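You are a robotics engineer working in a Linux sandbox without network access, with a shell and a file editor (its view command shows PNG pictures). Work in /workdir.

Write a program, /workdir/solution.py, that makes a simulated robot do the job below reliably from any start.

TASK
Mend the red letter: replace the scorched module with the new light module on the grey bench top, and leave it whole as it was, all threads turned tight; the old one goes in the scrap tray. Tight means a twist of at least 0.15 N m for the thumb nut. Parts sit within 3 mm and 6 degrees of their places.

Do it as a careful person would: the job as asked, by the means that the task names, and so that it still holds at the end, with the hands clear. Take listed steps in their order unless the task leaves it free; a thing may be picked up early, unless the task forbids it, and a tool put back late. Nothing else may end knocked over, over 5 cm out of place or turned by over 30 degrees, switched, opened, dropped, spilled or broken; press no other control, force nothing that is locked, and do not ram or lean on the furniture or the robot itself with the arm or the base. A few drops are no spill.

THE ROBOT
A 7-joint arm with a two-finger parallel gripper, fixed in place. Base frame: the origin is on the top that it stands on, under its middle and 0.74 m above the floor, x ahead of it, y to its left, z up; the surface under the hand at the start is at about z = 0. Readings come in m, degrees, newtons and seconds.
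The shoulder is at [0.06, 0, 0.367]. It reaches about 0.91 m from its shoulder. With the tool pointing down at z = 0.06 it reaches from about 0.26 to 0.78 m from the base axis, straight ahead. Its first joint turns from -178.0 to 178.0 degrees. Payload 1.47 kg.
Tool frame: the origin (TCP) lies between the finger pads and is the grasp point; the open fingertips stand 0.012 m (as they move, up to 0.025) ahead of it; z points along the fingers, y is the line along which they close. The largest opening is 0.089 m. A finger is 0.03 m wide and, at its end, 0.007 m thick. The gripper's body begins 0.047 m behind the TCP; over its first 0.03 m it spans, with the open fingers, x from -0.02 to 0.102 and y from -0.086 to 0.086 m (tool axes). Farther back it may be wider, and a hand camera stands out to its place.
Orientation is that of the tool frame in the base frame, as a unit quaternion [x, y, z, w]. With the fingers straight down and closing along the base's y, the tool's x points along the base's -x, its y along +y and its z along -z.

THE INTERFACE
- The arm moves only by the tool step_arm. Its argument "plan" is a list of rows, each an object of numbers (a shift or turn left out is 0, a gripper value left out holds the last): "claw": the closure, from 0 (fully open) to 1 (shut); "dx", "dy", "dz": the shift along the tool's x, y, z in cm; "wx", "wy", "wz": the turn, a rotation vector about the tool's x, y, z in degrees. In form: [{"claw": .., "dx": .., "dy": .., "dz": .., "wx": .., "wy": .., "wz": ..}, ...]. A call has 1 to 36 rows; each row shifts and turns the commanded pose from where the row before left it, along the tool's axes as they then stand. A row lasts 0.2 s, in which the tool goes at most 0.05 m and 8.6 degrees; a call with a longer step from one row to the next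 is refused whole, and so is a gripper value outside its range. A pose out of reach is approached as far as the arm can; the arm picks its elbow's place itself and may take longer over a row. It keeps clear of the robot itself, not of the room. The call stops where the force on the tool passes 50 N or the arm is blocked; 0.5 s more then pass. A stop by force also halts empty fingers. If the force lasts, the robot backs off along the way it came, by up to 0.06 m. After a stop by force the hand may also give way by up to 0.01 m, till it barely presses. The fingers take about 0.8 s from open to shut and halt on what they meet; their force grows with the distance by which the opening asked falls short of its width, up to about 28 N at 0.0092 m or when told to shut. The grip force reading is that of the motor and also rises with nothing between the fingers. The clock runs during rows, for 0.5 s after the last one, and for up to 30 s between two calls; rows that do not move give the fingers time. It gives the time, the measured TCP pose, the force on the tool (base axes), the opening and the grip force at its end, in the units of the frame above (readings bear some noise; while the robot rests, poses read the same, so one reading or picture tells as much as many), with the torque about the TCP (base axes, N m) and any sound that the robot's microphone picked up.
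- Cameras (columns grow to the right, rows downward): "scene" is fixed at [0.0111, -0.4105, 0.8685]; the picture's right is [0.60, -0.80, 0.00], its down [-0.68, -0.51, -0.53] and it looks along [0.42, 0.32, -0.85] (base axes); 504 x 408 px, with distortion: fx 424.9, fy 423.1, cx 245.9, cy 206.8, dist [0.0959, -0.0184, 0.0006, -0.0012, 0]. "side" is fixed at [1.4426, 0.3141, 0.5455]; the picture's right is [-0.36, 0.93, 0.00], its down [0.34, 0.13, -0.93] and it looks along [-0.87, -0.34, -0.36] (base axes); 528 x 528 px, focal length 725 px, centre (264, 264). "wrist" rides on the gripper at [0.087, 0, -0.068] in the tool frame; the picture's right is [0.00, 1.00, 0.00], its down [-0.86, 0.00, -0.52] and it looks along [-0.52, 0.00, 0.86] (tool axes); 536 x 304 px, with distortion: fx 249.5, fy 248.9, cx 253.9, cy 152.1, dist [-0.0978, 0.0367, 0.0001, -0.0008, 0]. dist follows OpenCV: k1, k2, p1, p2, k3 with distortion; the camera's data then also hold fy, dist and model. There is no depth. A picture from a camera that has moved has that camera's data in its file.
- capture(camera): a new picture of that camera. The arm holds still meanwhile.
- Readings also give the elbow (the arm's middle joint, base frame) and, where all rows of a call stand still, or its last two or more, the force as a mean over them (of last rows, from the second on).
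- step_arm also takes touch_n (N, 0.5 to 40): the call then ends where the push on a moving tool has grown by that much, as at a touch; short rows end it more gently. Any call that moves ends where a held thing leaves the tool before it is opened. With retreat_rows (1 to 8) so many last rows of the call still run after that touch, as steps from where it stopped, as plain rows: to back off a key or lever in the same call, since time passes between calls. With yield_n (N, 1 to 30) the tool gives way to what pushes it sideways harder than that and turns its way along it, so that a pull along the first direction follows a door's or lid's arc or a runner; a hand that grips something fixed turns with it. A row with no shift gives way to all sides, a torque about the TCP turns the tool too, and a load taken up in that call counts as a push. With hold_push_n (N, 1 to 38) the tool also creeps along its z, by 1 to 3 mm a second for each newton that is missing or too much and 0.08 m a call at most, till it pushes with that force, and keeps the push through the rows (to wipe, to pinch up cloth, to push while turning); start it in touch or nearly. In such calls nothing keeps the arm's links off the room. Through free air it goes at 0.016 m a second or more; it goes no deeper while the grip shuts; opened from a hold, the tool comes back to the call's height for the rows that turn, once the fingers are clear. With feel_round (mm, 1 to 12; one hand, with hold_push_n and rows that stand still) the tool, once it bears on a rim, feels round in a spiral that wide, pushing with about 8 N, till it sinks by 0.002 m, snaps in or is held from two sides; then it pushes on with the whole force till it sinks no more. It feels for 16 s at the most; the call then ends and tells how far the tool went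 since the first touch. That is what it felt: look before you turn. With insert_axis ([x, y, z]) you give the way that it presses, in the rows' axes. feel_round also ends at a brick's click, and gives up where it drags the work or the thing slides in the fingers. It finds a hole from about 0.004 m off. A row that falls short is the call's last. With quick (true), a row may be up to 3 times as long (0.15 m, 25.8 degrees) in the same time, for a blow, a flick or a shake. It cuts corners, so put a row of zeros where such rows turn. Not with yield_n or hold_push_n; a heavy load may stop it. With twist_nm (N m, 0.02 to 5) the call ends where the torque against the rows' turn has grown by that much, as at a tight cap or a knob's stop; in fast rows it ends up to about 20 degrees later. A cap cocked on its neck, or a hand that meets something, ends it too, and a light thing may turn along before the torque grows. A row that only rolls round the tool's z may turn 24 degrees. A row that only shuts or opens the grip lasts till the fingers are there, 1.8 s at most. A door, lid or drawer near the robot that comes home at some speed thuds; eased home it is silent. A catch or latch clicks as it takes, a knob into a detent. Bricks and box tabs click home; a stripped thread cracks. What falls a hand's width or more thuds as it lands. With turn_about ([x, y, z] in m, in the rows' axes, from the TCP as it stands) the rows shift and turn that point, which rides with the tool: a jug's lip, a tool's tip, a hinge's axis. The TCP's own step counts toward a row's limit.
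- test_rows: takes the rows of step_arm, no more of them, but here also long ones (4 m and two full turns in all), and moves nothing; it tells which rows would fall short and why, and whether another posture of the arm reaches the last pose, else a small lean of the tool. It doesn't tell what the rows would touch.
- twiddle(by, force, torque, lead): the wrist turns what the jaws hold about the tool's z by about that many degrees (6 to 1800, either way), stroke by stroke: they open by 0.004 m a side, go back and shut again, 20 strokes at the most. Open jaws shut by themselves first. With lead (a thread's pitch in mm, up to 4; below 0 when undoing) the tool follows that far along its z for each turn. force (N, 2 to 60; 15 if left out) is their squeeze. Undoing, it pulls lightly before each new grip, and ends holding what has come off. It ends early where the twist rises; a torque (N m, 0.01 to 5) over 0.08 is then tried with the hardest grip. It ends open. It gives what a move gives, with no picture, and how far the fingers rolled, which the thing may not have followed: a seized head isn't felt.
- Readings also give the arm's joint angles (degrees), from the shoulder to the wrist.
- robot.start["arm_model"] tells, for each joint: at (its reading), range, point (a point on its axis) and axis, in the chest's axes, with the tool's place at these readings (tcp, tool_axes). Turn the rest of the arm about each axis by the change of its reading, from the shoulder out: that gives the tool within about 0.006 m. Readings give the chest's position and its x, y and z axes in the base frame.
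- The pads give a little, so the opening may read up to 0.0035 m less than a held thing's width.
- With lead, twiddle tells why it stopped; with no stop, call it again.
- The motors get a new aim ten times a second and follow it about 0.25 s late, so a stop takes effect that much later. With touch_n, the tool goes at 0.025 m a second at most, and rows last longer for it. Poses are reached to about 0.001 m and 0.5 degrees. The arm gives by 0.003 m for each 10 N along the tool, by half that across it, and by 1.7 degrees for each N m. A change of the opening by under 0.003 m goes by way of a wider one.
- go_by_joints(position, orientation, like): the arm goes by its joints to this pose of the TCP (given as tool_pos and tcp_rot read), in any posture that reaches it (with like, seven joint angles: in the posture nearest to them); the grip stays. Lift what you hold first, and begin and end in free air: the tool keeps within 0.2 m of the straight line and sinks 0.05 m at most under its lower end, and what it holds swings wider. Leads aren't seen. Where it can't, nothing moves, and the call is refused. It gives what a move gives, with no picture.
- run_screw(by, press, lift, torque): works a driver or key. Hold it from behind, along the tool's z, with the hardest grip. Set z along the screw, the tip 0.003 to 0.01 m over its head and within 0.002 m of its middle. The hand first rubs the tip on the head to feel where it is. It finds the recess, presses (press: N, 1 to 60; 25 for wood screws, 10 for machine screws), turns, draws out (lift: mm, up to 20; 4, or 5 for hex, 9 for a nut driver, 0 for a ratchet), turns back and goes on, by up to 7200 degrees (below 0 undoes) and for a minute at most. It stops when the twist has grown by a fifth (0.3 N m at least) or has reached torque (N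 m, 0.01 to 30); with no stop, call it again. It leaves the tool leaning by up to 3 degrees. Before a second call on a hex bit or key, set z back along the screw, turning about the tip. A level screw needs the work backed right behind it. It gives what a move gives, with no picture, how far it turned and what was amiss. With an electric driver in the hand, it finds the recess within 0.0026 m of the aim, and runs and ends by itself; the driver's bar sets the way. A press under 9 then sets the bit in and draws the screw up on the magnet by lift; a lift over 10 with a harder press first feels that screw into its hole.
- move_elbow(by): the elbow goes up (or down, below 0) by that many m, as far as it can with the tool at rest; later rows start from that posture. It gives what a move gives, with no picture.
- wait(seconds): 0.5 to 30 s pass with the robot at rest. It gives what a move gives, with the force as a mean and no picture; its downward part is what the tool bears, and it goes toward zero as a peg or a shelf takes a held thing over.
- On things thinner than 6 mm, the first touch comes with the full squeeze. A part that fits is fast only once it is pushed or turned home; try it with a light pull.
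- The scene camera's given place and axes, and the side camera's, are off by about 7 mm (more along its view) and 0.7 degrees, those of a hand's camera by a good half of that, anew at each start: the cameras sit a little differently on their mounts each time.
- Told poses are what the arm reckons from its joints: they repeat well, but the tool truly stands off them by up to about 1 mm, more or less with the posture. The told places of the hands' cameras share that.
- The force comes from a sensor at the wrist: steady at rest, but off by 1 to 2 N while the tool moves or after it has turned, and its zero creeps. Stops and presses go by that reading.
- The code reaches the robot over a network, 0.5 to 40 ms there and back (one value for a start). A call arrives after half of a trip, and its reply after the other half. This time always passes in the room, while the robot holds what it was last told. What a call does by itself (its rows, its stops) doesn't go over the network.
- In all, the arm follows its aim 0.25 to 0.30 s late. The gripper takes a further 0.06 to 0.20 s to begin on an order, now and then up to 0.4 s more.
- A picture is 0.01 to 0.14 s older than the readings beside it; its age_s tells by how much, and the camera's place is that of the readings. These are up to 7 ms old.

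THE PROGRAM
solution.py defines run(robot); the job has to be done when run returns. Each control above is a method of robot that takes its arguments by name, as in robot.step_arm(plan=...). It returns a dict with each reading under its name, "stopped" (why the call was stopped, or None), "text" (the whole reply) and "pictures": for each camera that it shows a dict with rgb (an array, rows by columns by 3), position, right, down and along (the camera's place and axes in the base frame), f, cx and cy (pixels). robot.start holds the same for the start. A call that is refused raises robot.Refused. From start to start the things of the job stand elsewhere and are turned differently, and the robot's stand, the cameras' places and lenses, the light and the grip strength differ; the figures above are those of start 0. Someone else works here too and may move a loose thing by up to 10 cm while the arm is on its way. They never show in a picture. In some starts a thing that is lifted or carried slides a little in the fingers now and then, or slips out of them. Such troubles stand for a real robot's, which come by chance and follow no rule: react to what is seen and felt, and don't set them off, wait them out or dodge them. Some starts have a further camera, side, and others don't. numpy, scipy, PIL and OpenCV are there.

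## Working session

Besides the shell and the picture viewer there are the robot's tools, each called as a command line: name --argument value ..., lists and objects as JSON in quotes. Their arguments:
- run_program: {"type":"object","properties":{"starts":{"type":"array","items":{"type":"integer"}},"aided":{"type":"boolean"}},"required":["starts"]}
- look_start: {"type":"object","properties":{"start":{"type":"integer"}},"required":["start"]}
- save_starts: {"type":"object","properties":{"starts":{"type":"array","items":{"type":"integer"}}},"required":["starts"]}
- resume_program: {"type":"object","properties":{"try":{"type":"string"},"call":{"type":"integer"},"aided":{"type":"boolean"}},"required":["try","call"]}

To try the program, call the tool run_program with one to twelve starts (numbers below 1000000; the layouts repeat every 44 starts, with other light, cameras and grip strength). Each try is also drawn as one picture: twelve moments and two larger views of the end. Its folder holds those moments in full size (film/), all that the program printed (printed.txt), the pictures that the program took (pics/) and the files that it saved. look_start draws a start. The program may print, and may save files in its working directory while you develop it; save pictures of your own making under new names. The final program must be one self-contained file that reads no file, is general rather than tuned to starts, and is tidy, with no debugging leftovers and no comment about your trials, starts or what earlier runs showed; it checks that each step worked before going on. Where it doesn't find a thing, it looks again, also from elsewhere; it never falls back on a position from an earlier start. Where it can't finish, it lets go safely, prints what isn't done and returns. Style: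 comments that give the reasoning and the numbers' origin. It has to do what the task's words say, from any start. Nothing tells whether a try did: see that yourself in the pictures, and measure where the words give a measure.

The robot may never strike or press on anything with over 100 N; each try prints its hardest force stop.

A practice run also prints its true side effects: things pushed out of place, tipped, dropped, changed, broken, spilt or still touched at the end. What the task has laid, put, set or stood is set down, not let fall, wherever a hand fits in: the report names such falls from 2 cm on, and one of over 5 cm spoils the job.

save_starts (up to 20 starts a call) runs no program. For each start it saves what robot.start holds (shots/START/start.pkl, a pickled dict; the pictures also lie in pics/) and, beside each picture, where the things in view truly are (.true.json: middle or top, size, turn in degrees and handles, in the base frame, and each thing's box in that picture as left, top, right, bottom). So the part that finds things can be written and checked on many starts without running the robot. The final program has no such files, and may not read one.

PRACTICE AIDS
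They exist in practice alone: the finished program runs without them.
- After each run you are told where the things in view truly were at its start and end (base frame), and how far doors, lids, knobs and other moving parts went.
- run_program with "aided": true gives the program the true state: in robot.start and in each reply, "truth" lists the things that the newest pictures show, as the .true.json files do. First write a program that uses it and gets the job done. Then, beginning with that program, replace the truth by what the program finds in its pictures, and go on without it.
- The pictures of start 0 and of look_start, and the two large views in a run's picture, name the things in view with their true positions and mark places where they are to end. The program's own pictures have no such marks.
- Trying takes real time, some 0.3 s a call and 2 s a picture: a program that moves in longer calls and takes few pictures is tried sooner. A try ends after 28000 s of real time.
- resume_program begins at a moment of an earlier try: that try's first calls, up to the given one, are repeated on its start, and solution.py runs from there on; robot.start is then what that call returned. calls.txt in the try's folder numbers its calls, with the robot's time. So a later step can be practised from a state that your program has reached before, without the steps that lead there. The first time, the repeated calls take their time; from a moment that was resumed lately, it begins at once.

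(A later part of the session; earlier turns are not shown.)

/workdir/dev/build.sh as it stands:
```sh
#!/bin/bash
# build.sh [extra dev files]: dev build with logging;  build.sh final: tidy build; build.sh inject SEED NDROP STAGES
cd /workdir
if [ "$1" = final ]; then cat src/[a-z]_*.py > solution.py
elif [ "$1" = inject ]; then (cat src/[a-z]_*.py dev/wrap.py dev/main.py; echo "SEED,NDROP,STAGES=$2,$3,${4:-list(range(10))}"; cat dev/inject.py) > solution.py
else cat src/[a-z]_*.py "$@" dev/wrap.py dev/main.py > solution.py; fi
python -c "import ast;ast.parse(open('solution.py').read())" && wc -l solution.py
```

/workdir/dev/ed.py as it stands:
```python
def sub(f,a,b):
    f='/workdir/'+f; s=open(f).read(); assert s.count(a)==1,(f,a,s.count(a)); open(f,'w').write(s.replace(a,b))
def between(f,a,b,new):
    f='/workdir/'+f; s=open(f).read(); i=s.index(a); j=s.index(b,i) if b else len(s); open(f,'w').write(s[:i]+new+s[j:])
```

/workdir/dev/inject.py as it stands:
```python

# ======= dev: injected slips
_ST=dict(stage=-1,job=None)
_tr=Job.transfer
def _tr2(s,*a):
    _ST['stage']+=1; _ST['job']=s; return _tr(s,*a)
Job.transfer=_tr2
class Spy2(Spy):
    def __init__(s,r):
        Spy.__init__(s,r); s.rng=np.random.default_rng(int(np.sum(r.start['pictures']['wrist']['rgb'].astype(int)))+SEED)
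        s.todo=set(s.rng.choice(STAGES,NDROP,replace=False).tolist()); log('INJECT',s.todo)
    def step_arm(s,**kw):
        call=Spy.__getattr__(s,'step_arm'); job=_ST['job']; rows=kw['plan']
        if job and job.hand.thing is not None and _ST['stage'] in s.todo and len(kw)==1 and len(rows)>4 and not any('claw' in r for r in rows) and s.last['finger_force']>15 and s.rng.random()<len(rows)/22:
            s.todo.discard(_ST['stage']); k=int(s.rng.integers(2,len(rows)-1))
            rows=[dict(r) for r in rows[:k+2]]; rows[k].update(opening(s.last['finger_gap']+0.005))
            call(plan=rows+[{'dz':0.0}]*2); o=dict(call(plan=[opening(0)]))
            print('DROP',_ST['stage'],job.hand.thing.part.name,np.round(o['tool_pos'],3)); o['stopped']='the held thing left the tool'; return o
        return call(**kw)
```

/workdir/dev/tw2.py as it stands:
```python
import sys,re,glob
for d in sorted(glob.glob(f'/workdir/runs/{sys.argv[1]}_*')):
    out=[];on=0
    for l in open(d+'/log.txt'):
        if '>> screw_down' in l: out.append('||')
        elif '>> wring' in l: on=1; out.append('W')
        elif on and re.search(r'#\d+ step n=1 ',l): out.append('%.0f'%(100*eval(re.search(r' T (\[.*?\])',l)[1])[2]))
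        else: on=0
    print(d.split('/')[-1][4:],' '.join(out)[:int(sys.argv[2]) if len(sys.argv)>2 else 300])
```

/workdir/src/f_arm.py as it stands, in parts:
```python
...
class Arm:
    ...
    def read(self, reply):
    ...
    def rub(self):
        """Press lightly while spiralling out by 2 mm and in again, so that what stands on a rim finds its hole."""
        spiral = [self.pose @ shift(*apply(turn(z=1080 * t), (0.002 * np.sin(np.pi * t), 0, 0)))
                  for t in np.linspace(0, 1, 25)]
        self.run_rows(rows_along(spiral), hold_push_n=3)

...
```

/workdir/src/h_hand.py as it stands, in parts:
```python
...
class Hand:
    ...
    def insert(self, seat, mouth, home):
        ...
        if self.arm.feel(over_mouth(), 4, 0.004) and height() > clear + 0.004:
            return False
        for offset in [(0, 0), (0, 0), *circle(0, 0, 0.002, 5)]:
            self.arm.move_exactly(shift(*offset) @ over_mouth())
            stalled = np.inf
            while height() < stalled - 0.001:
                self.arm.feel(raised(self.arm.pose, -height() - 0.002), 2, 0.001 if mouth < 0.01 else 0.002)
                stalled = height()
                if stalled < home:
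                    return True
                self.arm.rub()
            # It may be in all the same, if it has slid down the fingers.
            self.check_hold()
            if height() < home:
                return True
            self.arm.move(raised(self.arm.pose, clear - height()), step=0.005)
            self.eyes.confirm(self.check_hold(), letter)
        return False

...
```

View /workdir/dev/m.png

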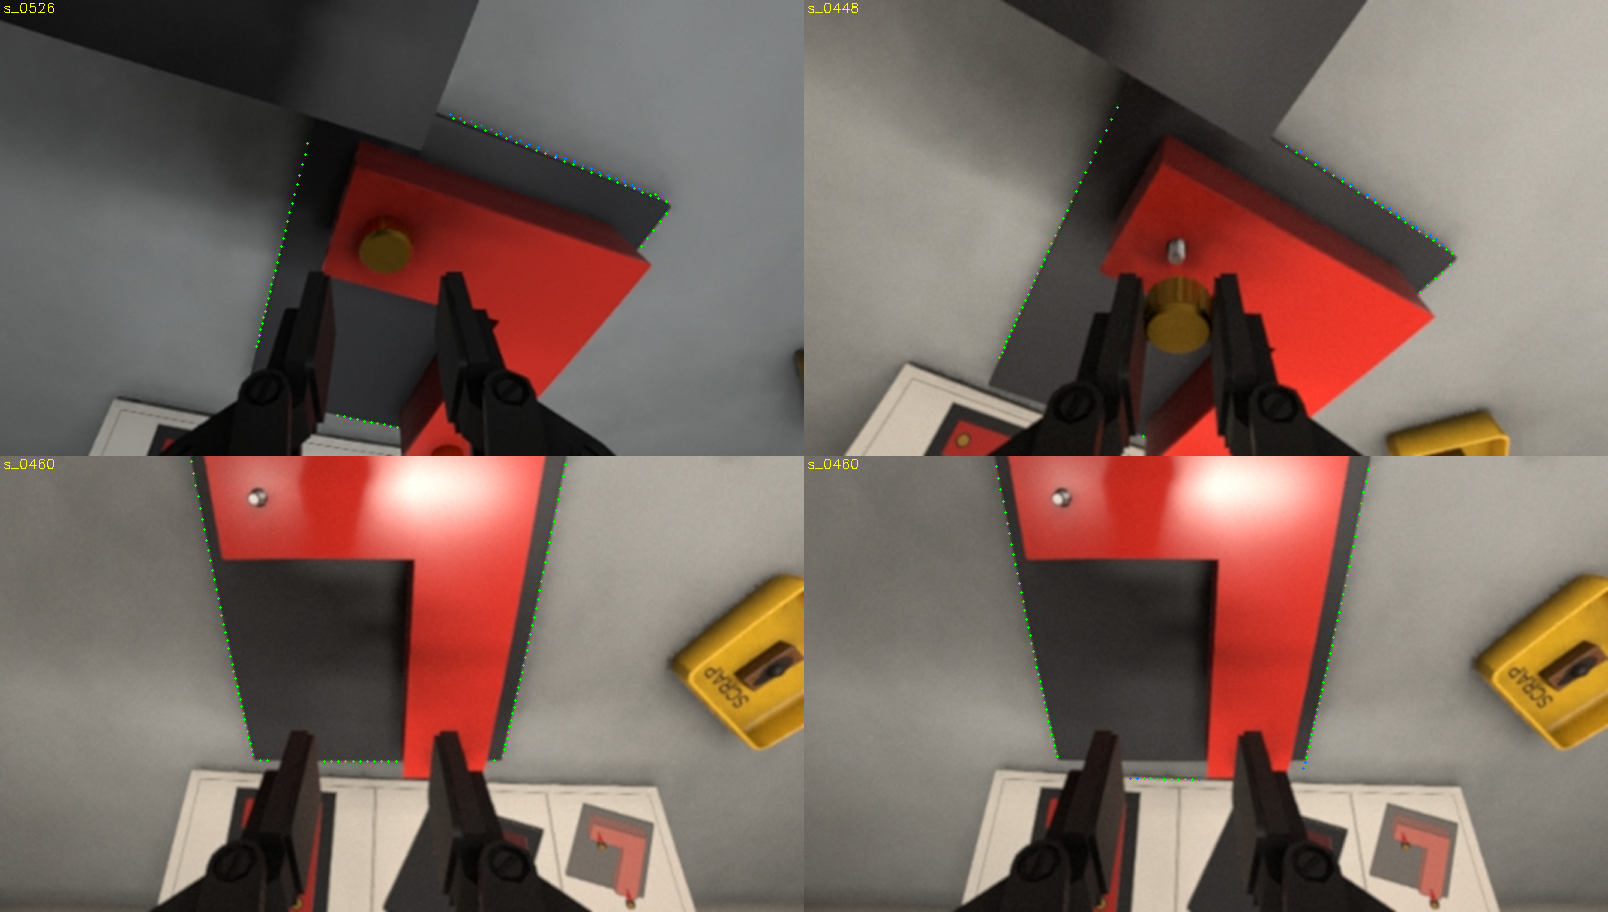

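```bash
cd /workdir; c() { sed -e "s/{'stopped': .stopped in row \([0-9]*\): the force on the tool changed.*/STOP\1/" -e "s/{'stopped': .stopped in row \([0-9]*\): the \(torque\|twist\).*/TWIST\1/" -e 's/ q \[[^]]*\]//' -e 's/, /,/g' -e 's/^[0-9]* //' | cut -c1-170; }; n=$(grep -n ">> let_go" runs/026_start244/log.txt | tail -1 | cut -d: -f1); sed -n "$((n-48)),$((n+3))p" runs/026_start244/log.txt | grep -v "cap wrist\|plan_" | c; grep FOUND runs/026_start244/log.txt
```

```text
>> put_back_nut thumb nut(193.7 -245.1 10.0 y-134.8 t0.0)
>> sight_letter
#421 step n=6 t734 (257.7 -218.0 169.2 y-179.5 t0.1) F [-0.35,0.1,0.52] T [0.02,-0.01,-0.01] g36.3/0 
   search red shell 0.75(252.7 -218.2 10.0 y179.8 t0.0) 0.27(347.7 -408.2 10.0 y44.9 t0.0) 0.2s
   fit ['SHELL'] (252.7 -218.2 10.0 y179.8 t0.0) -> (253.9 -218.4 10.0 y179.9 t0.0) 0.50
   fit ['PLAQUE'] (257.7 -218.2 0.0 y-179.8 t0.0) -> (257.1 -218.3 -0.0 y-180.0 t0.0) 1.00
   fit ['PLAQUE'] (253.9 -218.4 0.0 y179.9 t0.0) -> (253.7 -218.4 -0.0 y-180.0 t0.0) 0.98
>> transfer thumb nut(193.1 -245.0 10.0 y-135.0 t0.0) letter(257.1 -218.3 -0.0 y-180.0 t0.0)
>> fetch thumb nut(193.1 -245.0 10.0 y-135.0 t0.0)
>> pick thumb nut(193.1 -245.0 10.0 y-135.0 t0.0)
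>> grasp thumb nut(193.1 -245.0 10.0 y-135.0 t0.0)
#423 step n=7 t737 (192.7 -244.9 78.2 y165.4 t0.3) F [0.04,-0.28,0.14] T [0.02,0.01,-0.01] g36.3/0 
#424 test_rows {'n': 2} {}
   confirm thumb nut (193.1 -245.0 10.0 y-135.0 t0.0) -> (194.3 -244.8 10.0 y-135.0 t0.0) share 0.97 
#426 step n=3 t738 (195.0 -245.2 73.2 y164.8 t0.3) F [-0.02,-0.13,0.41] T [0.03,-0.01,-0.02] g36.3/0 
#427 step n=3 t739 (193.9 -244.6 73.2 y164.8 t0.3) F [-0.1,-0.11,0.36] T [0.02,-0.03,-0.02] g36.3/0 
#428 step touch_n=4 n=9 t742 (195.0 -244.2 37.5 y164.9 t0.2) F [0.1,0.0,0.3] T [0.0,0.01,-0.01] g36.3/0 
>> shut_on
#429 step n=1 t743 (195.4 -245.2 37.5 y164.9 t0.2) F [0.01,0.14,0.44] T [-0.02,0.01,-0.01] g22.9/28 
#430 step n=1 t744 (195.4 -245.2 37.5 y164.9 t0.2) F [0.07,0.18,0.48] T [0.01,0.03,0.0] g22.9/28 
   fit ['NUT'] (194.3 -244.8 10.0 y-135.0 t0.0) -> (193.9 -245.4 10.0 y-135.0 t0.0) 0.97
#432 step n=10 t746 (195.0 -244.6 77.8 y164.9 t0.2) F [-0.04,-0.05,-0.29] T [0.01,-0.01,0.0] g22.9/28 
>> bring letter(257.1 -218.3 -0.0 y-180.0 t0.0)
#433 step n=4 t747 (194.4 -244.5 105.3 y164.9 t0.2) F [-0.1,0.07,-0.07] T [0.01,-0.02,0.0] g22.9/28 
#434 step n=13 t753 (203.1 -142.6 107.5 y-119.8 t0.2) F [-0.19,0.06,-0.78] T [-0.02,-0.01,0.03] g22.9/27 
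#435 test_rows {'n': 4} {}
   held thumb nut moved [ 0.  -0.2  1.7] [-0. -0.  0.] share 0.97 (203.1 -144.3 78.3 y-59.7 t0.3) true
   confirm letter (257.1 -218.3 -0.0 y-180.0 t0.0) -> (257.2 -218.7 -0.0 y-179.7 t0.0) share 1.00 
>> insert
#437 step n=3 t754 (203.4 -143.4 108.1 y-119.7 t0.4) F [-0.08,0.16,-0.8] T [-0.02,0.0,0.03] g22.9/28 
#438 step touch_n=4 n=5 t756 (202.5 -143.9 91.1 y-119.9 t0.5) F [0.0,0.0,-0.3] T [0.0,-0.01,0.0] g22.9/28 
#439 step n=3 t757 (202.4 -143.7 90.9 y-119.9 t0.1) F [-0.04,-0.01,-0.33] T [-0.02,0.03,0.0] g22.9/28 
#440 step touch_n=2 n=8 t758 (202.9 -143.7 86.5 y-119.9 t0.1) F [0.0,0.1,0.3] T [-0.01,0.0,-0.01] g22.9/28 STOP6
>> screw_down
#441 step twist_nm=0.1 n=4 t760 (202.9 -143.6 86.4 y-179.8 t0.2) F [0.3,0.2,0.4] T [0.01,-0.01,-0.02] g22.9/28 
#442 step n=6 t763 (202.5 -144.2 86.0 y-119.6 t0.3) F [-0.6,-0.2,3.8] T [-0.05,0.01,0.0] g24.0/28 
#443 step twist_nm=0.1 n=7 t765 (203.1 -143.7 85.8 y120.7 t0.0) F [-0.8,0.4,5.8] T [0.06,-0.01,-0.04] g23.5/28 
#444 step n=8 t768 (201.9 -142.6 84.5 y-119.8 t0.3) F [-3.6,1.6,2.4] T [0.04,0.09,-0.01] g26.4/28 
#445 step twist_nm=0.1 n=7 t771 (203.3 -142.4 85.0 y120.5 t0.3) F [0.2,2.9,4.8] T [0.12,-0.06,-0.03] g26.4/28 
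#446 step n=8 t774 (202.1 -143.2 84.4 y-119.5 t0.3) F [-2.3,1.0,0.9] T [-0.01,0.07,0.0] g14.1/28 
>> let_go
#447 step touch_n=3 n=17 t775 (202.0 -143.2 84.4 y-119.5 t0.3) F [-1.3,0.6,1.0] T [0.0,0.0,0.0] g14.1/28 STOP2
#448 step n=1 t776 (203.0 -143.0 84.6 y-119.5 t0.1) F [-0.36,0.06,0.2] T [0.0,0.0,0.0] g28.4/0 
#449 step n=5 t778 (202.5 -143.6 124.9 y-119.5 t0.3) F [-0.28,-0.08,0.12] T [-0.02,0.0,0.01] g28.4/0 
1200    FOUND thumb nut (211.9 -142.2 60.9 y61.6 t90.0) tilt 90 mid [ 205.72 -138.9    60.86]
1260    FOUND thumb nut (423.9 -41.0 0.0 y13.6 t0.0) tilt 0 mid [423.89 -40.98   7.  ]
```

```bash
cd /workdir; python - <<'E'
exec(open('/workdir/dev/ed.py').read())
sub('src/h_hand.py','''                if stalled < home:
                    return True
                self.arm.rub()
''','''                # A doubtful height is rubbed too, since a slide in the fingers may have been misjudged.
                if stalled < home / 2:
                    return True
                self.arm.rub()
''')
E
sleep 420; cat /tmp/d0.txt /tmp/d1.txt | sed 's/JJ*/J/g; s/  */ /g'
```

```text
 0 0 0 0Jc1.0 0J 0 0 3c1.7 0 0 0 0J 0 sim 569 cpu 37s
 1 0 0 0J 0J 0 0 1Jc2.1 0 0 0 1J 0 sim 565 cpu 47s
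 2 0J 0 2Jc4.0 0J 0 0J 1 0 0 0 0J 0 sim 590 cpu 29s
 3 0 0 0J 0J 0 0 0 0 0 0 0J 0 sim 519 cpu 25s
 4 0 0 0Jc4.0 0J 0 0 0 0 0 0 0J 0 sim 597 cpu 26s
 5 0 0 0Jc4.0 0J 0 0 0 0 1 0 0J 0 sim 590 cpu 27s
 6 1 0 0Jc4.0 0J 0J 0 0 0 0 0 0J 0 sim 587 cpu 24s
 7 0 0 0 0 0 0 2c0.7 0 0 0 0 0 sim 544 cpu 26s
 8 0 0 0 0 0 0 0J 0J 0 0 0 0 sim 524 cpu 20s
 9 0 0 0 0 0 0 0J 0 0 0 0 0 sim 531 cpu 18s
10 1 0 0J 2 0J 0 0 0 0 0 1 0 sim 531 cpu 20s
11 0 0 0J 0J 0 0 0Jc0.7 0 0 0 1J 0 sim 556 cpu 34s
12 0 0 0J 0J 0 0 0J 0J 0 0 0J 0 sim 522 cpu 25s
13 0 0 0J 0J 0 0 0 0 0 0 0J 0 sim 518 cpu 24s
14 0 0 0 0 0 0 0 0 0 0 0 0 sim 517 cpu 18s
15 0 0 0 0 0 0 0 0 2 0 0 0 sim 518 cpu 17s
16 0 0 0c1.0 0 0 0 0J 0 0 0 0J 0 sim 538 cpu 20s
17 0 0 0Jc4.0 0J 0 0 0 1 0 0 1J 0 sim 583 cpu 24s
18 0 0 0 0 0 0 0 0 0 0 0 0 sim 550 cpu 18s
19 0 0 0J 0J 0 0 1c1.7 0 0 0 1 0 sim 533 cpu 27s
22 0 0 2Jc4.0 0J 0J 0J 0 0 0 0 0 0 sim 599 cpu 24s
23 0 0 2Jc4.0 2J 0J 0 0 0 0J 0 1J 0 sim 601 cpu 33s
24 0 0 0Jc4.0 0J 0J 0 0J 0J 0 0 0J 0 sim 601 cpu 29s
25 0 0 0Jc4.0 0J 0 0J 0J 0J 0 0 0J 0 sim 591 cpu 29s
26 0 0 0J 0J 0 0 0 0 0 0 0J 0 sim 512 cpu 23s
27 0 0 0Jc1.0 0J 1 0 0 0J 0 0 0J 0 sim 542 cpu 27s
28 0J 1J 3Jc4.0 0J 0 0 1c1.0 0 0 0 1 0 sim 636 cpu 41s
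29 0 0 0J 0J 0 0 0 0 0 0 0 0 sim 538 cpu 21s
30 0 0 0J 0J 0 0 0 0 0 0 1 0 sim 515 cpu 22s
31 0J 1 2Jc4.0 0J 0J 0J 2Jc1.0 0J 0 0 0J 0 sim 626 cpu 37s
32 0J 0 0Jc4.0 1J 1J 0 0J 0J 0 0 0J 0 sim 602 cpu 28s
33 1J 0 2Jc1.0 0J 0 0 1J 0 1 0 0 0 sim 527 cpu 25s
34 0 0 0 0 1 1 1 0J 0 0 0 0 sim 544 cpu 20s
35 0 0 0Jc4.0 0J 0 0 1 0 0 0 1 0 sim 607 cpu 24s
36 0 0 0 0 0 0 0J 0 0 1 0 0 sim 517 cpu 18s
37 1J 0 0 0 0 0 0 0 0 0 0 0 sim 525 cpu 17s
38 0 0 0Jc4.0 0J 0 0 0Jc1.7 0 0 0 0J 0 sim 630 cpu 31s
39 0 0J 0Jc1.0 0J 0 1 1J 0 0 0 1J 0 sim 543 cpu 24s
40 0 0 0J 0J 0 0 0 0 0 0 0J 0 sim 520 cpu 21s
```

```bash
cd /workdir; sleep 60; grep -c . /tmp/d0.txt /tmp/d1.txt; grep FAIL /tmp/d?.txt; dev/build.sh
```

```text
/tmp/d0.txt:22
/tmp/d1.txt:22
2230 solution.py
```

run_program --starts '[292,352,355,357,359,360,362,363,364,366,367,368]'

```text
start 292: the program ran to its end; ended at 1037 s after 592 calls; force stops 0; side effects: none; picture: runs/030_start292/film.png
truly, at the start (base frame, m): light module middle [0.014, -0.212, 0.008], turned -85.0 degrees; letter shell middle [0.256, -0.115, 0.03], turned 180.0 degrees; thumb nut middle [0.304, -0.197, 0.057], turned 180.0 degrees; thumb nut middle [0.202, -0.041, 0.057], turned 180.0 degrees; scrap tray top [0.629, -0.023, 0.004], turned 171.0 degrees; scrap tray middle [0.629, -0.023, 0.013], turned 171.0 degrees
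truly, at the end (base frame, m): light module middle [0.299, -0.094, 0.021], turned 90.0 degrees; letter shell middle [0.251, -0.111, 0.03], turned 179.0 degrees; thumb nut middle [0.298, -0.194, 0.057], turned 164.0 degrees; thumb nut middle [0.197, -0.037, 0.057], turned -14.0 degrees; scorched module middle [0.63, -0.026, 0.012], turned -69.0 degrees; scrap tray top [0.629, -0.023, 0.004], turned 171.0 degrees; letter plaque middle [0.252, -0.111, 0.03], turned 180.0 degrees; leaflet middle [0.226, -0.361, 0.133], turned 178.0 degrees; scrap tray middle [0.629, -0.023, 0.013], turned 171.0 degrees
The letter is mended.

start 352: the program ran to its end; ended at 895 s after 485 calls; force stops 0; side effects: none; picture: runs/030_start352/film.png
truly, at the start (base frame, m): light module middle [0.039, -0.155, 0.008], turned 50.0 degrees; letter shell middle [0.306, -0.165, 0.03], turned 180.0 degrees; thumb nut middle [0.354, -0.247, 0.057], turned 180.0 degrees; thumb nut middle [0.252, -0.091, 0.057], turned 180.0 degrees; scrap tray top [0.66, -0.089, 0.004], turned -144.0 degrees; leaflet middle [0.363, -0.426, 0.133], turned 180.0 degrees; letter plaque middle [0.307, -0.165, 0.03], turned 180.0 degrees
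truly, at the end (base frame, m): light module middle [0.357, -0.204, 0.021], turned -89.0 degrees; light module middle [0.356, -0.148, 0.021], turned -89.0 degrees; light module middle [0.351, -0.092, 0.021], turned -179.0 degrees; light module middle [0.297, -0.093, 0.021], turned -179.0 degrees; reflector plate middle [0.308, -0.167, 0.026], turned -179.0 degrees; letter shell middle [0.308, -0.167, 0.03], turned -179.0 degrees; thumb nut middle [0.357, -0.248, 0.057], turned 165.0 degrees; thumb nut middle [0.254, -0.094, 0.057], turned -162.0 degrees; scorched module middle [0.661, -0.089, 0.012], turned -84.0 degrees; scrap tray top [0.66, -0.089, 0.004], turned -144.0 degrees; letter plaque middle [0.31, -0.167, 0.03], turned -179.0 degrees; leaflet middle [0.363, -0.426, 0.133], turned 180.0 degrees; scrap tray middle [0.66, -0.089, 0.013], turned -144.0 degrees
The letter is mended.

start 355: the program ran to its end; ended at 771 s after 422 calls; force stops 0; side effects: none; picture: runs/030_start355/film.png
truly, at the start (base frame, m): light module middle [0.011, -0.341, 0.008], turned -80.0 degrees; letter shell middle [0.256, -0.265, 0.03], turned 180.0 degrees; thumb nut middle [0.304, -0.347, 0.057], turned 180.0 degrees; thumb nut middle [0.202, -0.191, 0.057], turned 180.0 degrees; scrap tray top [0.548, -0.281, 0.004], turned 145.0 degrees; leaflet middle [0.369, -0.523, 0.133], turned 177.0 degrees; letter plaque middle [0.257, -0.265, 0.03], turned 180.0 degrees; scrap tray middle [0.548, -0.281, 0.013], turned 145.0 degrees
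truly, at the end (base frame, m): light module middle [0.306, -0.242, 0.021], turned -90.0 degrees; letter shell middle [0.258, -0.26, 0.03], turned -180.0 degrees; thumb nut middle [0.307, -0.342, 0.057], turned 73.0 degrees; thumb nut middle [0.205, -0.186, 0.057], turned 163.0 degrees; scorched module middle [0.548, -0.281, 0.012], turned -125.0 degrees; scrap tray top [0.548, -0.281, 0.004], turned 145.0 degrees; letter plaque middle [0.26, -0.26, 0.03], turned -180.0 degrees; leaflet middle [0.369, -0.523, 0.133], turned 177.0 degrees; scrap tray middle [0.548, -0.281, 0.013], turned 145.0 degrees
The letter is mended.

start 357: the program ran to its end; ended at 1540 s after 794 calls; force stops 0; side effects: none; picture: runs/030_start357/film.png
truly, at the start (base frame, m): light module middle [-0.008, -0.287, 0.008], turned 179.0 degrees; letter shell middle [0.206, -0.265, 0.03], turned 180.0 degrees; thumb nut middle [0.254, -0.347, 0.057], turned 180.0 degrees; thumb nut middle [0.152, -0.191, 0.057], turned 180.0 degrees; scrap tray top [0.491, -0.133, 0.004], turned 147.0 degrees; scrap tray middle [0.491, -0.133, 0.013], turned 147.0 degrees; letter plaque middle [0.207, -0.265, 0.03], turned 180.0 degrees
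truly, at the end (base frame, m): light module middle [0.249, -0.25, 0.021], turned -91.0 degrees; letter shell middle [0.201, -0.267, 0.03], turned 179.0 degrees; thumb nut middle [0.248, -0.35, 0.057], turned 72.0 degrees; thumb nut middle [0.149, -0.192, 0.057], turned 55.0 degrees; scorched module middle [0.482, -0.134, 0.012], turned -2.0 degrees; scrap tray top [0.491, -0.133, 0.004], turned 147.0 degrees; letter plaque middle [0.203, -0.267, 0.03], turned 179.0 degrees; leaflet middle [0.172, -0.527, 0.133], turned 178.0 degrees; scrap tray middle [0.491, -0.133, 0.013], turned 147.0 degrees
The letter is mended.

start 359: the program ran to its end; ended at 780 s after 427 calls; force stops 0; side effects: none; picture: runs/030_start359/film.png
truly, at the start (base frame, m): light module middle [0.21, 0.091, 0.008], turned -32.0 degrees; letter shell middle [0.315, 0.356, 0.03], turned -90.0 degrees; thumb nut middle [0.397, 0.404, 0.057], turned -90.0 degrees; thumb nut middle [0.241, 0.302, 0.057], turned -90.0 degrees; scrap tray top [0.137, 0.648, 0.004], turned -60.0 degrees; letter plaque middle [0.315, 0.358, 0.03], turned -90.0 degrees; scrap tray middle [0.137, 0.648, 0.013], turned -60.0 degrees
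truly, at the end (base frame, m): light module middle [0.299, 0.406, 0.021], turned 0.0 degrees; letter shell middle [0.317, 0.358, 0.03], turned -90.0 degrees; thumb nut middle [0.399, 0.405, 0.057], turned 172.0 degrees; thumb nut middle [0.242, 0.304, 0.057], turned 167.0 degrees; scorched module middle [0.137, 0.651, 0.012], turned -61.0 degrees; scrap tray top [0.137, 0.648, 0.004], turned -60.0 degrees; letter plaque middle [0.317, 0.359, 0.03], turned -90.0 degrees; leaflet middle [0.585, 0.283, 0.133], turned -92.0 degrees; scrap tray middle [0.137, 0.648, 0.013], turned -60.0 degrees
The letter is mended.

start 360: the program ran to its end; ended at 756 s after 426 calls; force stops 0; side effects: none; picture: runs/030_start360/film.png
truly, at the start (base frame, m): light module middle [0.255, 0.148, 0.008], turned -89.0 degrees; letter shell middle [0.315, 0.356, 0.03], turned -90.0 degrees; thumb nut middle [0.397, 0.404, 0.057], turned -90.0 degrees; thumb nut middle [0.241, 0.302, 0.057], turned -90.0 degrees; scrap tray top [0.323, 0.564, 0.004], turned -51.0 degrees; leaflet middle [0.597, 0.374, 0.133], turned -89.0 degrees; letter plaque middle [0.315, 0.358, 0.03], turned -90.0 degrees
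truly, at the end (base frame, m): light module middle [0.294, 0.403, 0.021], turned 0.0 degrees; letter shell middle [0.313, 0.355, 0.03], turned -90.0 degrees; thumb nut middle [0.394, 0.403, 0.057], turned 163.0 degrees; thumb nut middle [0.239, 0.301, 0.057], turned 108.0 degrees; scorched module middle [0.324, 0.565, 0.012], turned -20.0 degrees; scrap tray top [0.323, 0.564, 0.004], turned -51.0 degrees; letter plaque middle [0.312, 0.356, 0.03], turned -90.0 degrees; scrap tray middle [0.323, 0.564, 0.013], turned -51.0 degrees; leaflet middle [0.597, 0.374, 0.133], turned -89.0 degrees
The letter is mended.

start 362: the program ran to its end; ended at 747 s after 429 calls; force stops 0; side effects: none; picture: runs/030_start362/film.png
truly, at the start (base frame, m): light module middle [0.001, -0.393, 0.008], turned 91.0 degrees; letter shell middle [0.206, -0.315, 0.03], turned -180.0 degrees; thumb nut middle [0.254, -0.397, 0.057], turned 180.0 degrees; thumb nut middle [0.152, -0.241, 0.057], turned 180.0 degrees; scrap tray top [0.472, -0.15, 0.004], turned 177.0 degrees; scrap tray middle [0.472, -0.15, 0.013], turned 177.0 degrees; letter plaque middle [0.208, -0.315, 0.03], turned -180.0 degrees; leaflet middle [0.178, -0.567, 0.133], turned 177.0 degrees
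truly, at the end (base frame, m): light module middle [0.254, -0.295, 0.021], turned 89.0 degrees; letter shell middle [0.205, -0.313, 0.03], turned 179.0 degrees; thumb nut middle [0.253, -0.395, 0.057], turned 77.0 degrees; thumb nut middle [0.153, -0.238, 0.057], turned 132.0 degrees; scorched module middle [0.471, -0.151, 0.012], turned -121.0 degrees; scrap tray top [0.472, -0.15, 0.004], turned 177.0 degrees; letter plaque middle [0.207, -0.313, 0.03], turned 179.0 degrees; leaflet middle [0.178, -0.567, 0.133], turned 177.0 degrees; scrap tray middle [0.472, -0.15, 0.013], turned 177.0 degrees
The letter is mended.

start 363: the program ran to its end; ended at 858 s after 483 calls; force stops 0; side effects: none; picture: runs/030_start363/film.png
truly, at the start (base frame, m): light module middle [0.058, -0.167, 0.008], turned -7.0 degrees; letter shell middle [0.306, -0.165, 0.03], turned 180.0 degrees; thumb nut middle [0.354, -0.247, 0.057], turned 180.0 degrees; thumb nut middle [0.252, -0.091, 0.057], turned 180.0 degrees; scrap tray top [0.619, -0.055, 0.004], turned -177.0 degrees; scrap tray middle [0.619, -0.055, 0.013], turned -177.0 degrees; letter plaque middle [0.307, -0.165, 0.03], turned 180.0 degrees
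truly, at the end (base frame, m): light module middle [0.349, -0.094, 0.021], turned 180.0 degrees; light module middle [0.294, -0.094, 0.021], turned 180.0 degrees; reflector plate middle [0.306, -0.168, 0.026], turned 180.0 degrees; letter shell middle [0.306, -0.168, 0.03], turned 180.0 degrees; thumb nut middle [0.352, -0.25, 0.057], turned 73.0 degrees; thumb nut middle [0.251, -0.093, 0.057], turned 170.0 degrees; scorched module middle [0.619, -0.056, 0.012], turned -87.0 degrees; scrap tray top [0.619, -0.055, 0.004], turned -177.0 degrees; letter plaque middle [0.306, -0.168, 0.03], turned 180.0 degrees; leaflet middle [0.274, -0.425, 0.133], turned 174.0 degrees; scrap tray middle [0.619, -0.055, 0.013], turned -177.0 degrees
The letter is mended.

start 364: the program ran to its end; ended at 773 s after 418 calls; force stops 0; side effects: none; picture: runs/030_start364/film.png
truly, at the start (base frame, m): light module middle [-0.006, -0.225, 0.008], turned 122.0 degrees; letter shell middle [0.256, -0.265, 0.03], turned 180.0 degrees; thumb nut middle [0.304, -0.347, 0.057], turned 180.0 degrees; thumb nut middle [0.202, -0.191, 0.057], turned 180.0 degrees; scrap tray top [0.631, -0.264, 0.004], turned -169.0 degrees; scrap tray middle [0.631, -0.264, 0.013], turned -169.0 degrees
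truly, at the end (base frame, m): light module middle [0.303, -0.247, 0.021], turned 90.0 degrees; letter shell middle [0.255, -0.266, 0.03], turned 180.0 degrees; thumb nut middle [0.303, -0.348, 0.057], turned 70.0 degrees; thumb nut middle [0.201, -0.192, 0.057], turned 41.0 degrees; scorched module middle [0.631, -0.262, 0.012], turned -169.0 degrees; scrap tray top [0.631, -0.264, 0.004], turned -169.0 degrees; letter plaque middle [0.257, -0.266, 0.03], turned 180.0 degrees; leaflet middle [0.279, -0.516, 0.133], turned -176.0 degrees; scrap tray middle [0.631, -0.264, 0.013], turned -169.0 degrees
The letter is mended.

start 366: the program ran to its end; ended at 890 s after 502 calls; force stops 0; side effects: none; picture: runs/030_start366/film.png
truly, at the start (base frame, m): light module middle [0.055, -0.315, 0.008], turned -174.0 degrees; letter shell middle [0.306, -0.315, 0.03], turned -180.0 degrees; thumb nut middle [0.354, -0.397, 0.057], turned 180.0 degrees; thumb nut middle [0.252, -0.241, 0.057], turned 180.0 degrees; scrap tray top [0.578, -0.348, 0.004], turned 152.0 degrees
truly, at the end (base frame, m): light module middle [0.354, -0.306, 0.021], turned -90.0 degrees; letter shell middle [0.305, -0.323, 0.03], turned 179.0 degrees; thumb nut middle [0.354, -0.406, 0.057], turned 47.0 degrees; thumb nut middle [0.252, -0.249, 0.057], turned -44.0 degrees; scorched module middle [0.577, -0.347, 0.012], turned -117.0 degrees; scrap tray top [0.578, -0.348, 0.004], turned 152.0 degrees; letter plaque middle [0.308, -0.323, 0.03], turned 180.0 degrees; leaflet middle [0.405, -0.558, 0.133], turned 179.0 degrees; scrap tray middle [0.578, -0.348, 0.013], turned 152.0 degrees
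The letter is mended.

start 367: the program ran to its end; ended at 733 s after 410 calls; force stops 0; side effects: none; picture: runs/030_start367/film.png
truly, at the start (base frame, m): light module middle [0.346, -0.13, 0.008], turned -143.0 degrees; letter shell middle [0.474, 0.029, 0.03], turned -135.0 degrees; thumb nut middle [0.566, 0.005, 0.057], turned -135.0 degrees; thumb nut middle [0.384, 0.043, 0.057], turned -135.0 degrees; scrap tray top [0.623, 0.333, 0.004], turned -111.0 degrees; scrap tray middle [0.623, 0.333, 0.013], turned -111.0 degrees; letter plaque middle [0.476, 0.03, 0.03], turned -135.0 degrees
truly, at the end (base frame, m): light module middle [0.493, 0.075, 0.021], turned -44.0 degrees; letter shell middle [0.472, 0.028, 0.03], turned -134.0 degrees; thumb nut middle [0.564, 0.006, 0.057], turned 119.0 degrees; thumb nut middle [0.382, 0.042, 0.057], turned 86.0 degrees; scorched module middle [0.624, 0.334, 0.012], turned -96.0 degrees; scrap tray top [0.623, 0.333, 0.004], turned -111.0 degrees; letter plaque middle [0.473, 0.03, 0.03], turned -134.0 degrees; leaflet middle [0.626, -0.188, 0.133], turned -136.0 degrees; scrap tray middle [0.623, 0.333, 0.013], turned -111.0 degrees
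The letter is mended.

start 368: the program ran to its end; ended at 734 s after 419 calls; force stops 0; side effects: none; picture: runs/030_start368/film.png
truly, at the start (base frame, m): light module middle [0.142, -0.29, 0.008], turned 37.0 degrees; letter shell middle [0.306, -0.265, 0.03], turned 180.0 degrees; thumb nut middle [0.354, -0.347, 0.057], turned 180.0 degrees; thumb nut middle [0.252, -0.191, 0.057], turned 180.0 degrees; scrap tray top [0.654, -0.119, 0.004], turned -143.0 degrees; leaflet middle [0.393, -0.522, 0.133], turned 177.0 degrees; letter plaque middle [0.307, -0.265, 0.03], turned 180.0 degrees
truly, at the end (base frame, m): light module middle [0.35, -0.245, 0.021], turned 90.0 degrees; letter shell middle [0.303, -0.263, 0.03], turned -180.0 degrees; thumb nut middle [0.35, -0.345, 0.057], turned 78.0 degrees; thumb nut middle [0.248, -0.189, 0.057], turned -34.0 degrees; scorched module middle [0.653, -0.119, 0.012], turned -83.0 degrees; scrap tray top [0.654, -0.119, 0.004], turned -143.0 degrees; letter plaque middle [0.303, -0.263, 0.03], turned -180.0 degrees; leaflet middle [0.393, -0.522, 0.133], turned 177.0 degrees; scrap tray middle [0.654, -0.119, 0.013], turned -143.0 degrees
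The letter is mended.
```

```bash
cd /workdir; cat dev/sum.sh; dev/sum.sh 030; python dev/tw2.py 030 | cut -c1-150; grep -c unwind runs/030_*/log.txt | grep -v ":0"; grep -n ">> \(take_off\|put_back\|scrap\|fit_new\|insert\|find_[al]\|put_aside\|screw\|let_go\|check_l\|unwind\)\|UNSEEN\|FOUND\|left the tool" runs/030_start357/log.txt | cut -c1-130
```

```text
#!/bin/bash
# sum.sh run: counts of notable events
for d in /workdir/runs/$1_*; do f=$d/log.txt; echo "$(basename $d) slips $(grep -c 'left the tool' $f) loose $(grep -c '>> find_loose' $f) again $(grep -c '>> find_again' $f) unseen $(grep -c UNSEEN $f) short $(grep -c 'fall short\|out of reach' $f) refused $(grep -c REFUSED $f) fetch $(grep -c '>> fetch' $f) insert $(grep -c '>> insert' $f) rub $(grep -c hold_push $f) heard $(grep -o "'heard': '[a-z ]*" $f | cut -c11- | tr '\n' ,) maxF $(grep -o ' F \[[^]]*\]' $f | tr -d 'F[],' | awk '{m=sqrt($1*$1+$2*$2+$3*$3); if(m>M)M=m} END{printf "%.0f",M}')"; done
030_start292 slips 0 loose 0 again 0 unseen 0 short 0 refused 2 fetch 10 insert 5 rub 3 heard  maxF 8
030_start352 slips 0 loose 1 again 0 unseen 1 short 0 refused 0 fetch 10 insert 5 rub 4 heard  maxF 8
030_start355 slips 0 loose 0 again 0 unseen 0 short 0 refused 0 fetch 10 insert 5 rub 4 heard  maxF 4
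030_start357 slips 1 loose 1 again 0 unseen 0 short 0 refused 0 fetch 11 insert 5 rub 2 heard  maxF 7
030_start359 slips 0 loose 0 again 0 unseen 0 short 0 refused 0 fetch 10 insert 5 rub 3 heard  maxF 5
030_start360 slips 0 loose 0 again 0 unseen 0 short 0 refused 0 fetch 10 insert 5 rub 1 heard  maxF 4
030_start362 slips 0 loose 0 again 0 unseen 0 short 0 refused 0 fetch 10 insert 5 rub 2 heard  maxF 12
030_start363 slips 0 loose 0 again 0 unseen 0 short 0 refused 1 fetch 10 insert 5 rub 2 heard  maxF 4
030_start364 slips 0 loose 0 again 0 unseen 0 short 0 refused 0 fetch 10 insert 5 rub 1 heard  maxF 6
030_start366 slips 0 loose 0 again 2 unseen 0 short 0 refused 0 fetch 12 insert 7 rub 5 heard  maxF 6
030_start367 slips 0 loose 0 again 0 unseen 0 short 0 refused 0 fetch 10 insert 5 rub 2 heard  maxF 5
030_start368 slips 0 loose 0 again 0 unseen 0 short 0 refused 0 fetch 10 insert 5 rub 1 heard  maxF 8
start292 || W 12 16 15 20 16 8 8 8 20 24 28 || W 6 12 7 14 6 19 15 23 17 20 36
start352 || W 10 14 14 12 9 4 15 19 24 24 27 || W 15 -4 20 16 11 10 9 19 19 27
start355 || W 22 27 || W 11 -2 14 22 12 11 13 2 14 23 20 31
start357 || W 5 10 15 15 11 8 12 15 18 20 24 29 || W 10 17 10 19 13 12 10 0 21 20 22 24 25
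start359 || W 5 12 5 11 10 17 20 27 || W 12 14 10 6 8 17 17 16 24 29
start360 || W 11 14 18 16 14 10 4 14 15 19 23 31 || W 14 18 17 10 8 9 18 22 24 28
start362 || W 14 18 19 16 12 9 7 20 20 25 || W -1 8 18 15 9 12 9 -9 17 12 15 28
start363 || W 9 9 12 15 9 5 12 13 15 22 24 28 || W 11 18 15 11 5 15 22 17 27
start364 || W 10 10 16 19 16 14 9 8 16 23 23 23 34 || W 18 25
start366 || W 17 21 25 || W 16 21 17 14 6 5 13 20 24 18 30
start367 || W 15 19 19 18 13 12 6 9 19 13 20 32 || W 14 18 22 22 17 10 14 7 11 18 19 23 33
start368 || W 11 13 20 15 12 8 9 21 20 25 || W 12 3 14 13 15 22 27
runs/030_start292/log.txt:1
76:55 >> take_off_nut thumb nut(254.1 -348.0 50.0 y180.0 t0.0)
149:296 >> take_off_nut thumb nut(151.4 -191.3 50.0 y179.9 t0.0)
275:772 >> take_off_shell
330:817 >> put_aside red shell(204.3 -264.5 49.5 y-179.5 t0.0)
347:834 >> take_off_plate
395:874 >> scrap_old_module
438:899 #261 step n=4 t458 (251.7 -247.1 105.2 y-88.8 t0.1) F [0.04, 0.03, 0.11] T [-0.02, 0.02, 0.0] g0.0/22 q [-24, 2, -28, 161,
439:899 >> let_go
442:901 >> find_loose scorched module(251.1 -247.0 75.4 y-90.2 t0.4)
917:1627    FOUND scorched module (252.7 -258.7 13.0 y90.3 t0.0) tilt 0 mid [ 252.7  -258.68   18.5 ]
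953:1658 >> fit_new_module
994:1686 >> insert
1007:1708 >> put_back_plate
1044:1736 >> insert
1056:1752 >> put_back_shell
1104:1793 >> insert
1115:1811 >> put_back_nut thumb nut(178.8 -327.8 10.0 y0.4 t0.0)
1152:1844 >> insert
1157:1854 >> screw_down
1203:2085 >> put_back_nut thumb nut(137.1 -291.7 10.0 y-135.1 t0.0)
1243:2117 >> insert
1250:2139 >> screw_down
1345:2527 >> check_letter
```

```bash
cd /workdir; c() { sed -e "s/{'stopped': .stopped in row \([0-9]*\): the force on the tool changed.*/STOP\1/" -e "s/{'stopped': .stopped in row \([0-9]*\): the \(torque\|twist\).*/TWIST\1/" -e 's/ q \[[^]]*\]//' -e 's/ T \[[^]]*\]//' -e 's/, /,/g' -e 's/^[0-9]* //' | cut -c1-170; }; sed -n 442,917p runs/030_start357/log.txt | grep "blobs\|fallen\|poses_of" | c | awk 'NR<=14 || NR>46'; echo; grep -B6 -A1 UNSEEN runs/030_start352/log.txt | c; grep FOUND runs/030_start352/log.txt; echo; n=$(grep -n ">> find_again" runs/030_start366/log.txt | head -1 | cut -d: -f1); sed -n "$((n-34)),$((n))p" runs/030_start366/log.txt | grep -v "cap wrist\|plan_" | c | head -18; grep -n "held\|>> insert\|find_again" runs/030_start366/log.txt | cut -c1-130 | tail -n 22
```

```text
>> poses_of_small scorched module(251.1 -247.0 75.4 y-90.2 t0.4)
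   blobs brownness [ 253. -235.   23.] [ 251. -260.   22.] [ 331. -404.   92.] [ 246. -247.  -13.] [ 259. -247.  -10.]
   fallen 4 [ 253. -235.   23.] (252.2 -233.4 11.3 y1.7 t30.9) tilt 31 share 0.58
   fallen 4 [ 251. -260.   22.] (252.6 -258.8 12.5 y-0.4 t7.0) tilt 7 share 0.58
   fallen 4 [ 331. -404.   92.] (329.7 -399.4 82.3 y142.9 t43.6) tilt 44 share 0.49
   fallen 4 [ 246. -247.  -13.] (246.1 -246.7 -21.3 y0.0 t0.0) tilt 0 share 0.00
   fallen 4 [ 259. -247.  -10.] (259.5 -247.2 -18.9 y0.0 t0.0) tilt 0 share 0.00
   fallen 8 [ 251. -260.   22.] (251.4 -262.0 13.3 y87.5 t5.8) tilt 6 share 0.55
   fallen 8 [ 253. -235.   23.] (252.9 -234.2 13.2 y88.6 t3.8) tilt 4 share 0.50
   blobs darkness [ 377. -340.   63.] [ 299. -390.   -5.] [ 104. -148.   -5.] [ 250. -380.   15.] [ 118. -189.   21.] [ 402. -375.   51.]
   fallen 4 [ 377. -340.   63.] (380.8 -340.0 55.8 y125.9 t24.9) tilt 25 share 0.47
   fallen 4 [ 299. -390.   -5.] (289.3 -389.7 -16.6 y144.2 t44.0) tilt 44 share 0.69
   fallen 4 [ 104. -148.   -5.] (102.6 -153.0 -12.2 y60.1 t86.0) tilt 86 share 0.56
   fallen 4 [ 250. -380.   15.] (251.2 -370.1 1.5 y90.8 t44.3) tilt 44 share 0.31
   fallen 4 [ 267. -226.   44.] (260.6 -224.7 40.9 y91.6 t81.7) tilt 82 share 0.51
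   fallen 4 [ 496. -155.   79.] (506.4 -154.5 53.1 y62.5 t35.0) tilt 35 share 0.51
   fallen 8 [ 258. -233.   21.] (256.7 -238.9 8.0 y-1.3 t24.7) tilt 25 share 0.52
   fallen 8 [ 494. -110.   45.] (496.7 -106.9 37.0 y146.5 t39.6) tilt 40 share 0.30
>> poses_of_small scorched module(251.1 -247.0 75.4 y-90.2 t0.4)
   blobs brownness [ 253. -237.   21.] [ 240. -229.   43.]
   fallen 4 [ 253. -237.   21.] (252.9 -238.5 11.4 y89.2 t2.2) tilt 2 share 0.64
   fallen 4 [ 240. -229.   43.] (245.0 -230.1 40.3 y91.5 t78.0) tilt 78 share 0.55
   fallen 8 [ 253. -237.   21.] (252.6 -237.2 12.3 y90.6 t1.1) tilt 1 share 0.58
   fallen 8 [ 240. -229.   43.] (244.5 -229.9 38.6 y91.0 t82.6) tilt 83 share 0.42
   blobs darkness [ 304. -215.   -9.] [114. -29.  59.] [ 129. -124.   71.] [110. -27.  -1.] [ 312. -229.   83.] [308.  60.  11.]
   fallen 4 [ 304. -215.   -9.] (307.2 -222.1 -16.8 y1.7 t89.7) tilt 90 share 0.72
   fallen 4 [114. -29.  59.] (113.5 -28.6 50.5 y0.0 t0.0) tilt 0 share 0.00
   fallen 4 [ 129. -124.   71.] (130.0 -121.5 53.8 y90.0 t44.8) tilt 45 share 0.75
   fallen 4 [110. -27.  -1.] (111.7 -43.3 -5.3 y68.5 t55.4) tilt 55 share 0.66
   fallen 4 [ 312. -229.   83.] (329.3 -224.9 80.8 y47.1 t45.6) tilt 46 share 0.84
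   fallen 4 [308.  60.  11.] (308.3 60.1 2.7 y0.0 t0.0) tilt 0 share 0.00
   fallen 4 [130. -85.  75.] (122.9 -90.1 79.2 y149.1 t47.5) tilt 48 share 0.32
   fallen 4 [ 261. -214.   79.] (261.6 -213.4 69.4 y94.0 t6.9) tilt 7 share 0.46
   fallen 8 [ 312. -229.   83.] (316.3 -230.0 75.1 y90.2 t1.0) tilt 1 share 0.35
   fallen 8 [ 129. -124.   71.] (128.8 -119.1 61.1 y88.0 t79.1) tilt 79 share 0.44
>> poses_of_small scorched module(251.1 -247.0 75.4 y-90.2 t0.4)
   blobs brownness [ 225. -247.   45.]
   fallen 4 [ 225. -247.   45.] (230.6 -247.8 36.3 y88.2 t17.5) tilt 18 share 0.58
   fallen 8 [ 225. -247.   45.] (220.7 -246.4 39.8 y90.8 t75.5) tilt 75 share 0.40
   blobs darkness [ -12. -110.    1.] [ 125. -113.   66.] [ 185. -130.  -15.] [ 224. -271.   69.] [ 223. -325.   72.] [ 200. -184.   53.]
   fallen 4 [ -12. -110.    1.] (-14.6 -124.0 -0.0 y12.5 t49.6) tilt 50 share 0.60
   fallen 4 [ 125. -113.   66.] (124.7 -113.4 57.6 y-0.0 t0.0) tilt 0 share 0.00
   fallen 4 [ 185. -130.  -15.] (183.6 -151.5 -21.4 y-0.8 t46.8) tilt 47 share 0.87
   fallen 4 [ 224. -271.   69.] (227.7 -271.6 62.9 y89.2 t86.4) tilt 86 share 0.55
   fallen 4 [ 223. -325.   72.] (228.5 -324.4 62.9 y96.6 t48.9) tilt 49 share 0.41
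   fallen 4 [ 200. -184.   53.] (197.6 -179.3 46.3 y3.8 t32.0) tilt 32 share 0.50
   fallen 4 [  98. -116.   85.] (98.3 -116.0 76.7 y0.0 t0.0) tilt 0 share 0.00
   fallen 4 [ 189. -177.   43.] (189.5 -172.0 36.5 y1.6 t36.8) tilt 37 share 0.65
   fallen 8 [ 185. -130.  -15.] (193.1 -141.7 -28.3 y2.5 t58.2) tilt 58 share 0.28
   fallen 8 [ 189. -177.   43.] (191.7 -173.1 33.8 y0.5 t22.1) tilt 22 share 0.40
>> poses_of_small scorched module(251.1 -247.0 75.4 y-90.2 t0.4)
   blobs brownness [ 253. -259.   18.] [ 316. -456.   42.] [ 237. -260.   35.] [ 320. -472.   81.]
   fallen 4 [ 253. -259.   18.] (252.7 -258.9 10.5 y7.5 t14.0) tilt 14 share 0.63
   fallen 4 [ 237. -260.   35.] (238.3 -257.3 20.5 y91.2 t7.4) tilt 7 share 0.64
   fallen 8 [ 237. -260.   35.] (233.9 -260.0 27.2 y90.3 t40.1) tilt 40 share 0.45
   fallen 8 [ 253. -259.   18.] (252.7 -258.7 12.3 y90.3 t0.5) tilt 0 share 0.60

#249 step touch_n=2 n=12 t470 (509.4 -156.8 28.7 y-100.3 t40.2) F [0.0,0.0,0.3] g18.1/28 STOP8
>> release
#250 step n=1 t471 (509.4 -156.8 28.7 y-100.3 t40.2) F [0.03,-0.15,-0.07] g32.1/0 
#251 step n=5 t473 (514.2 -131.6 59.5 y-100.3 t40.2) F [-0.06,-0.01,-0.15] g32.1/0 
#252 cap wrist
   search light module 0.77(505.2 -176.8 0.0 y75.3 t0.0) 0.0s
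   confirm light module (507.2 -164.8 0.0 y-145.3 t0.1) -> (507.2 -164.8 0.0 y-145.3 t0.1) share 0.21 UNSEEN
>> find_loose light module(507.2 -164.8 0.0 y-145.3 t0.1)
820    FOUND light module (505.5 -177.6 0.0 y78.9 t0.0) tilt 0 mid [ 505.53 -177.58    5.5 ]

#292 test_rows {'n': 2} {}
   held red shell moved [-1.5  0.5 -4. ] [-0.1 -4.5 -0.1] share 0.89 (307.1 -320.7 94.1 y-179.8 t4.8) true
   confirm letter (307.0 -319.8 -0.0 y-179.8 t0.0) -> (306.8 -317.2 -0.0 y-179.8 t0.0) share 1.00 
>> insert
#294 step n=3 t517 (354.8 -294.4 124.3 y89.8 t4.8) F [-0.09,-0.11,-1.04] g56.2/27 
#295 step touch_n=4 n=17 t520 (354.9 -294.0 67.6 y89.8 t4.7) F [-0.4,-0.2,-0.5] g56.2/27 STOP17
>> put_aside red shell(307.1 -316.8 36.0 y-179.9 t0.2)
>> set_down
>> bring
#296 step n=6 t522 (354.6 -299.6 134.3 y89.7 t3.8) F [-0.14,0.01,-1.7] g56.2/27 
#297 step n=13 t526 (554.3 -114.8 70.8 y89.8 t4.5) F [0.05,0.18,-1.99] g56.2/28 
#298 test_rows {'n': 2} {}
   held red shell moved [0.4 0.4 0.1] [-0.1  0.1  0.1] share 0.91 (506.8 -137.3 39.4 y-180.0 t0.3) true
#300 step n=3 t527 (555.1 -114.5 61.5 y89.7 t4.9) F [0.27,-0.08,-1.61] g56.2/28 
#301 step touch_n=3 n=7 t529 (554.4 -114.7 42.0 y89.8 t4.4) F [-0.1,0.5,-1.9] g56.2/27 STOP7
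#302 step n=3 t530 (554.4 -115.0 71.6 y89.9 t5.2) F [-0.34,0.08,-1.32] g56.2/27 
>> bring
#303 step n=6 t532 (554.1 -121.2 134.8 y90.0 t4.0) F [-0.3,0.15,-1.58] g56.2/27 
445:718    held light module moved [0. 0. 0.] [0. 0. 0.] share 0.38 (355.1 -298.2 38.8 y90.4 t0.5) true
447:718 >> insert
497:759    held reflector plate moved [-0.5  0.1 -1.2] [ 0.2  0.2 -0.1] share 0.90 (307.2 -318.2 89.9 y-179.8 t0.6) true
499:759 >> insert
509:794    held reflector plate moved [-0.8  0.2  0.3] [0.2 0.  0. ] share 1.00 (306.3 -319.8 24.9 y-179.9 t0.3) true
551:821    held red shell moved [-1.5  0.5 -4. ] [-0.1 -4.5 -0.1] share 0.89 (307.1 -320.7 94.1 y-179.8 t4.8) true
553:821 >> insert
564:837    held red shell moved [0.4 0.4 0.1] [-0.1  0.1  0.1] share 0.91 (506.8 -137.3 39.4 y-180.0 t0.3) true
574:851    held red shell moved [ 4.3 -0.2  3.1] [-0.1  4.   0.1] share 1.00 (11.5 -419.6 37.6 y60.1 t4.1) true
583:861 >> find_again letter(306.8 -317.2 -0.0 y-179.8 t0.0)
616:892    held red shell moved [-6.6  0.2 -6.2] [-0.2 -7.4 -0.1] share 0.91 (306.9 -326.4 95.9 y-180.0 t7.3) true
618:892 >> insert
629:913    held red shell moved [0.4 0.1 0.1] [-0.   0.1  0. ] share 0.89 (446.7 -78.9 40.1 y-179.6 t0.2) true
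639:925    held red shell moved [ 0.5 -0.   0.3] [-0.1  0.2 -0. ] share 0.86 (607.3 -160.3 40.2 y179.9 t0.2) true
649:946    held red shell moved [ 5.9 -0.5  5.2] [-0.1  6.4  0.1] share 1.00 (13.6 -423.2 34.5 y60.1 t6.4) true
658:960 >> find_again letter(307.3 -320.2 -0.0 y-179.8 t0.0)
691:1004    held red shell moved [ 0.1 -0.6  0.1] [-0.3  1.1 -0.5] share 0.90 (305.7 -319.6 88.8 y-179.5 t1.0) true
693:1004 >> insert
743:1104    held thumb nut moved [0. 0. 0.] [0. 0. 0.] share 1.00 (353.6 -403.8 81.0 y-30.4 t0.3) true
745:1104 >> insert
823:1379    held thumb nut moved [0. 0. 0.] [0. 0. 0.] share 0.50 (253.2 -248.3 79.1 y-90.8 t0.2) true
825:1379 >> insert
```

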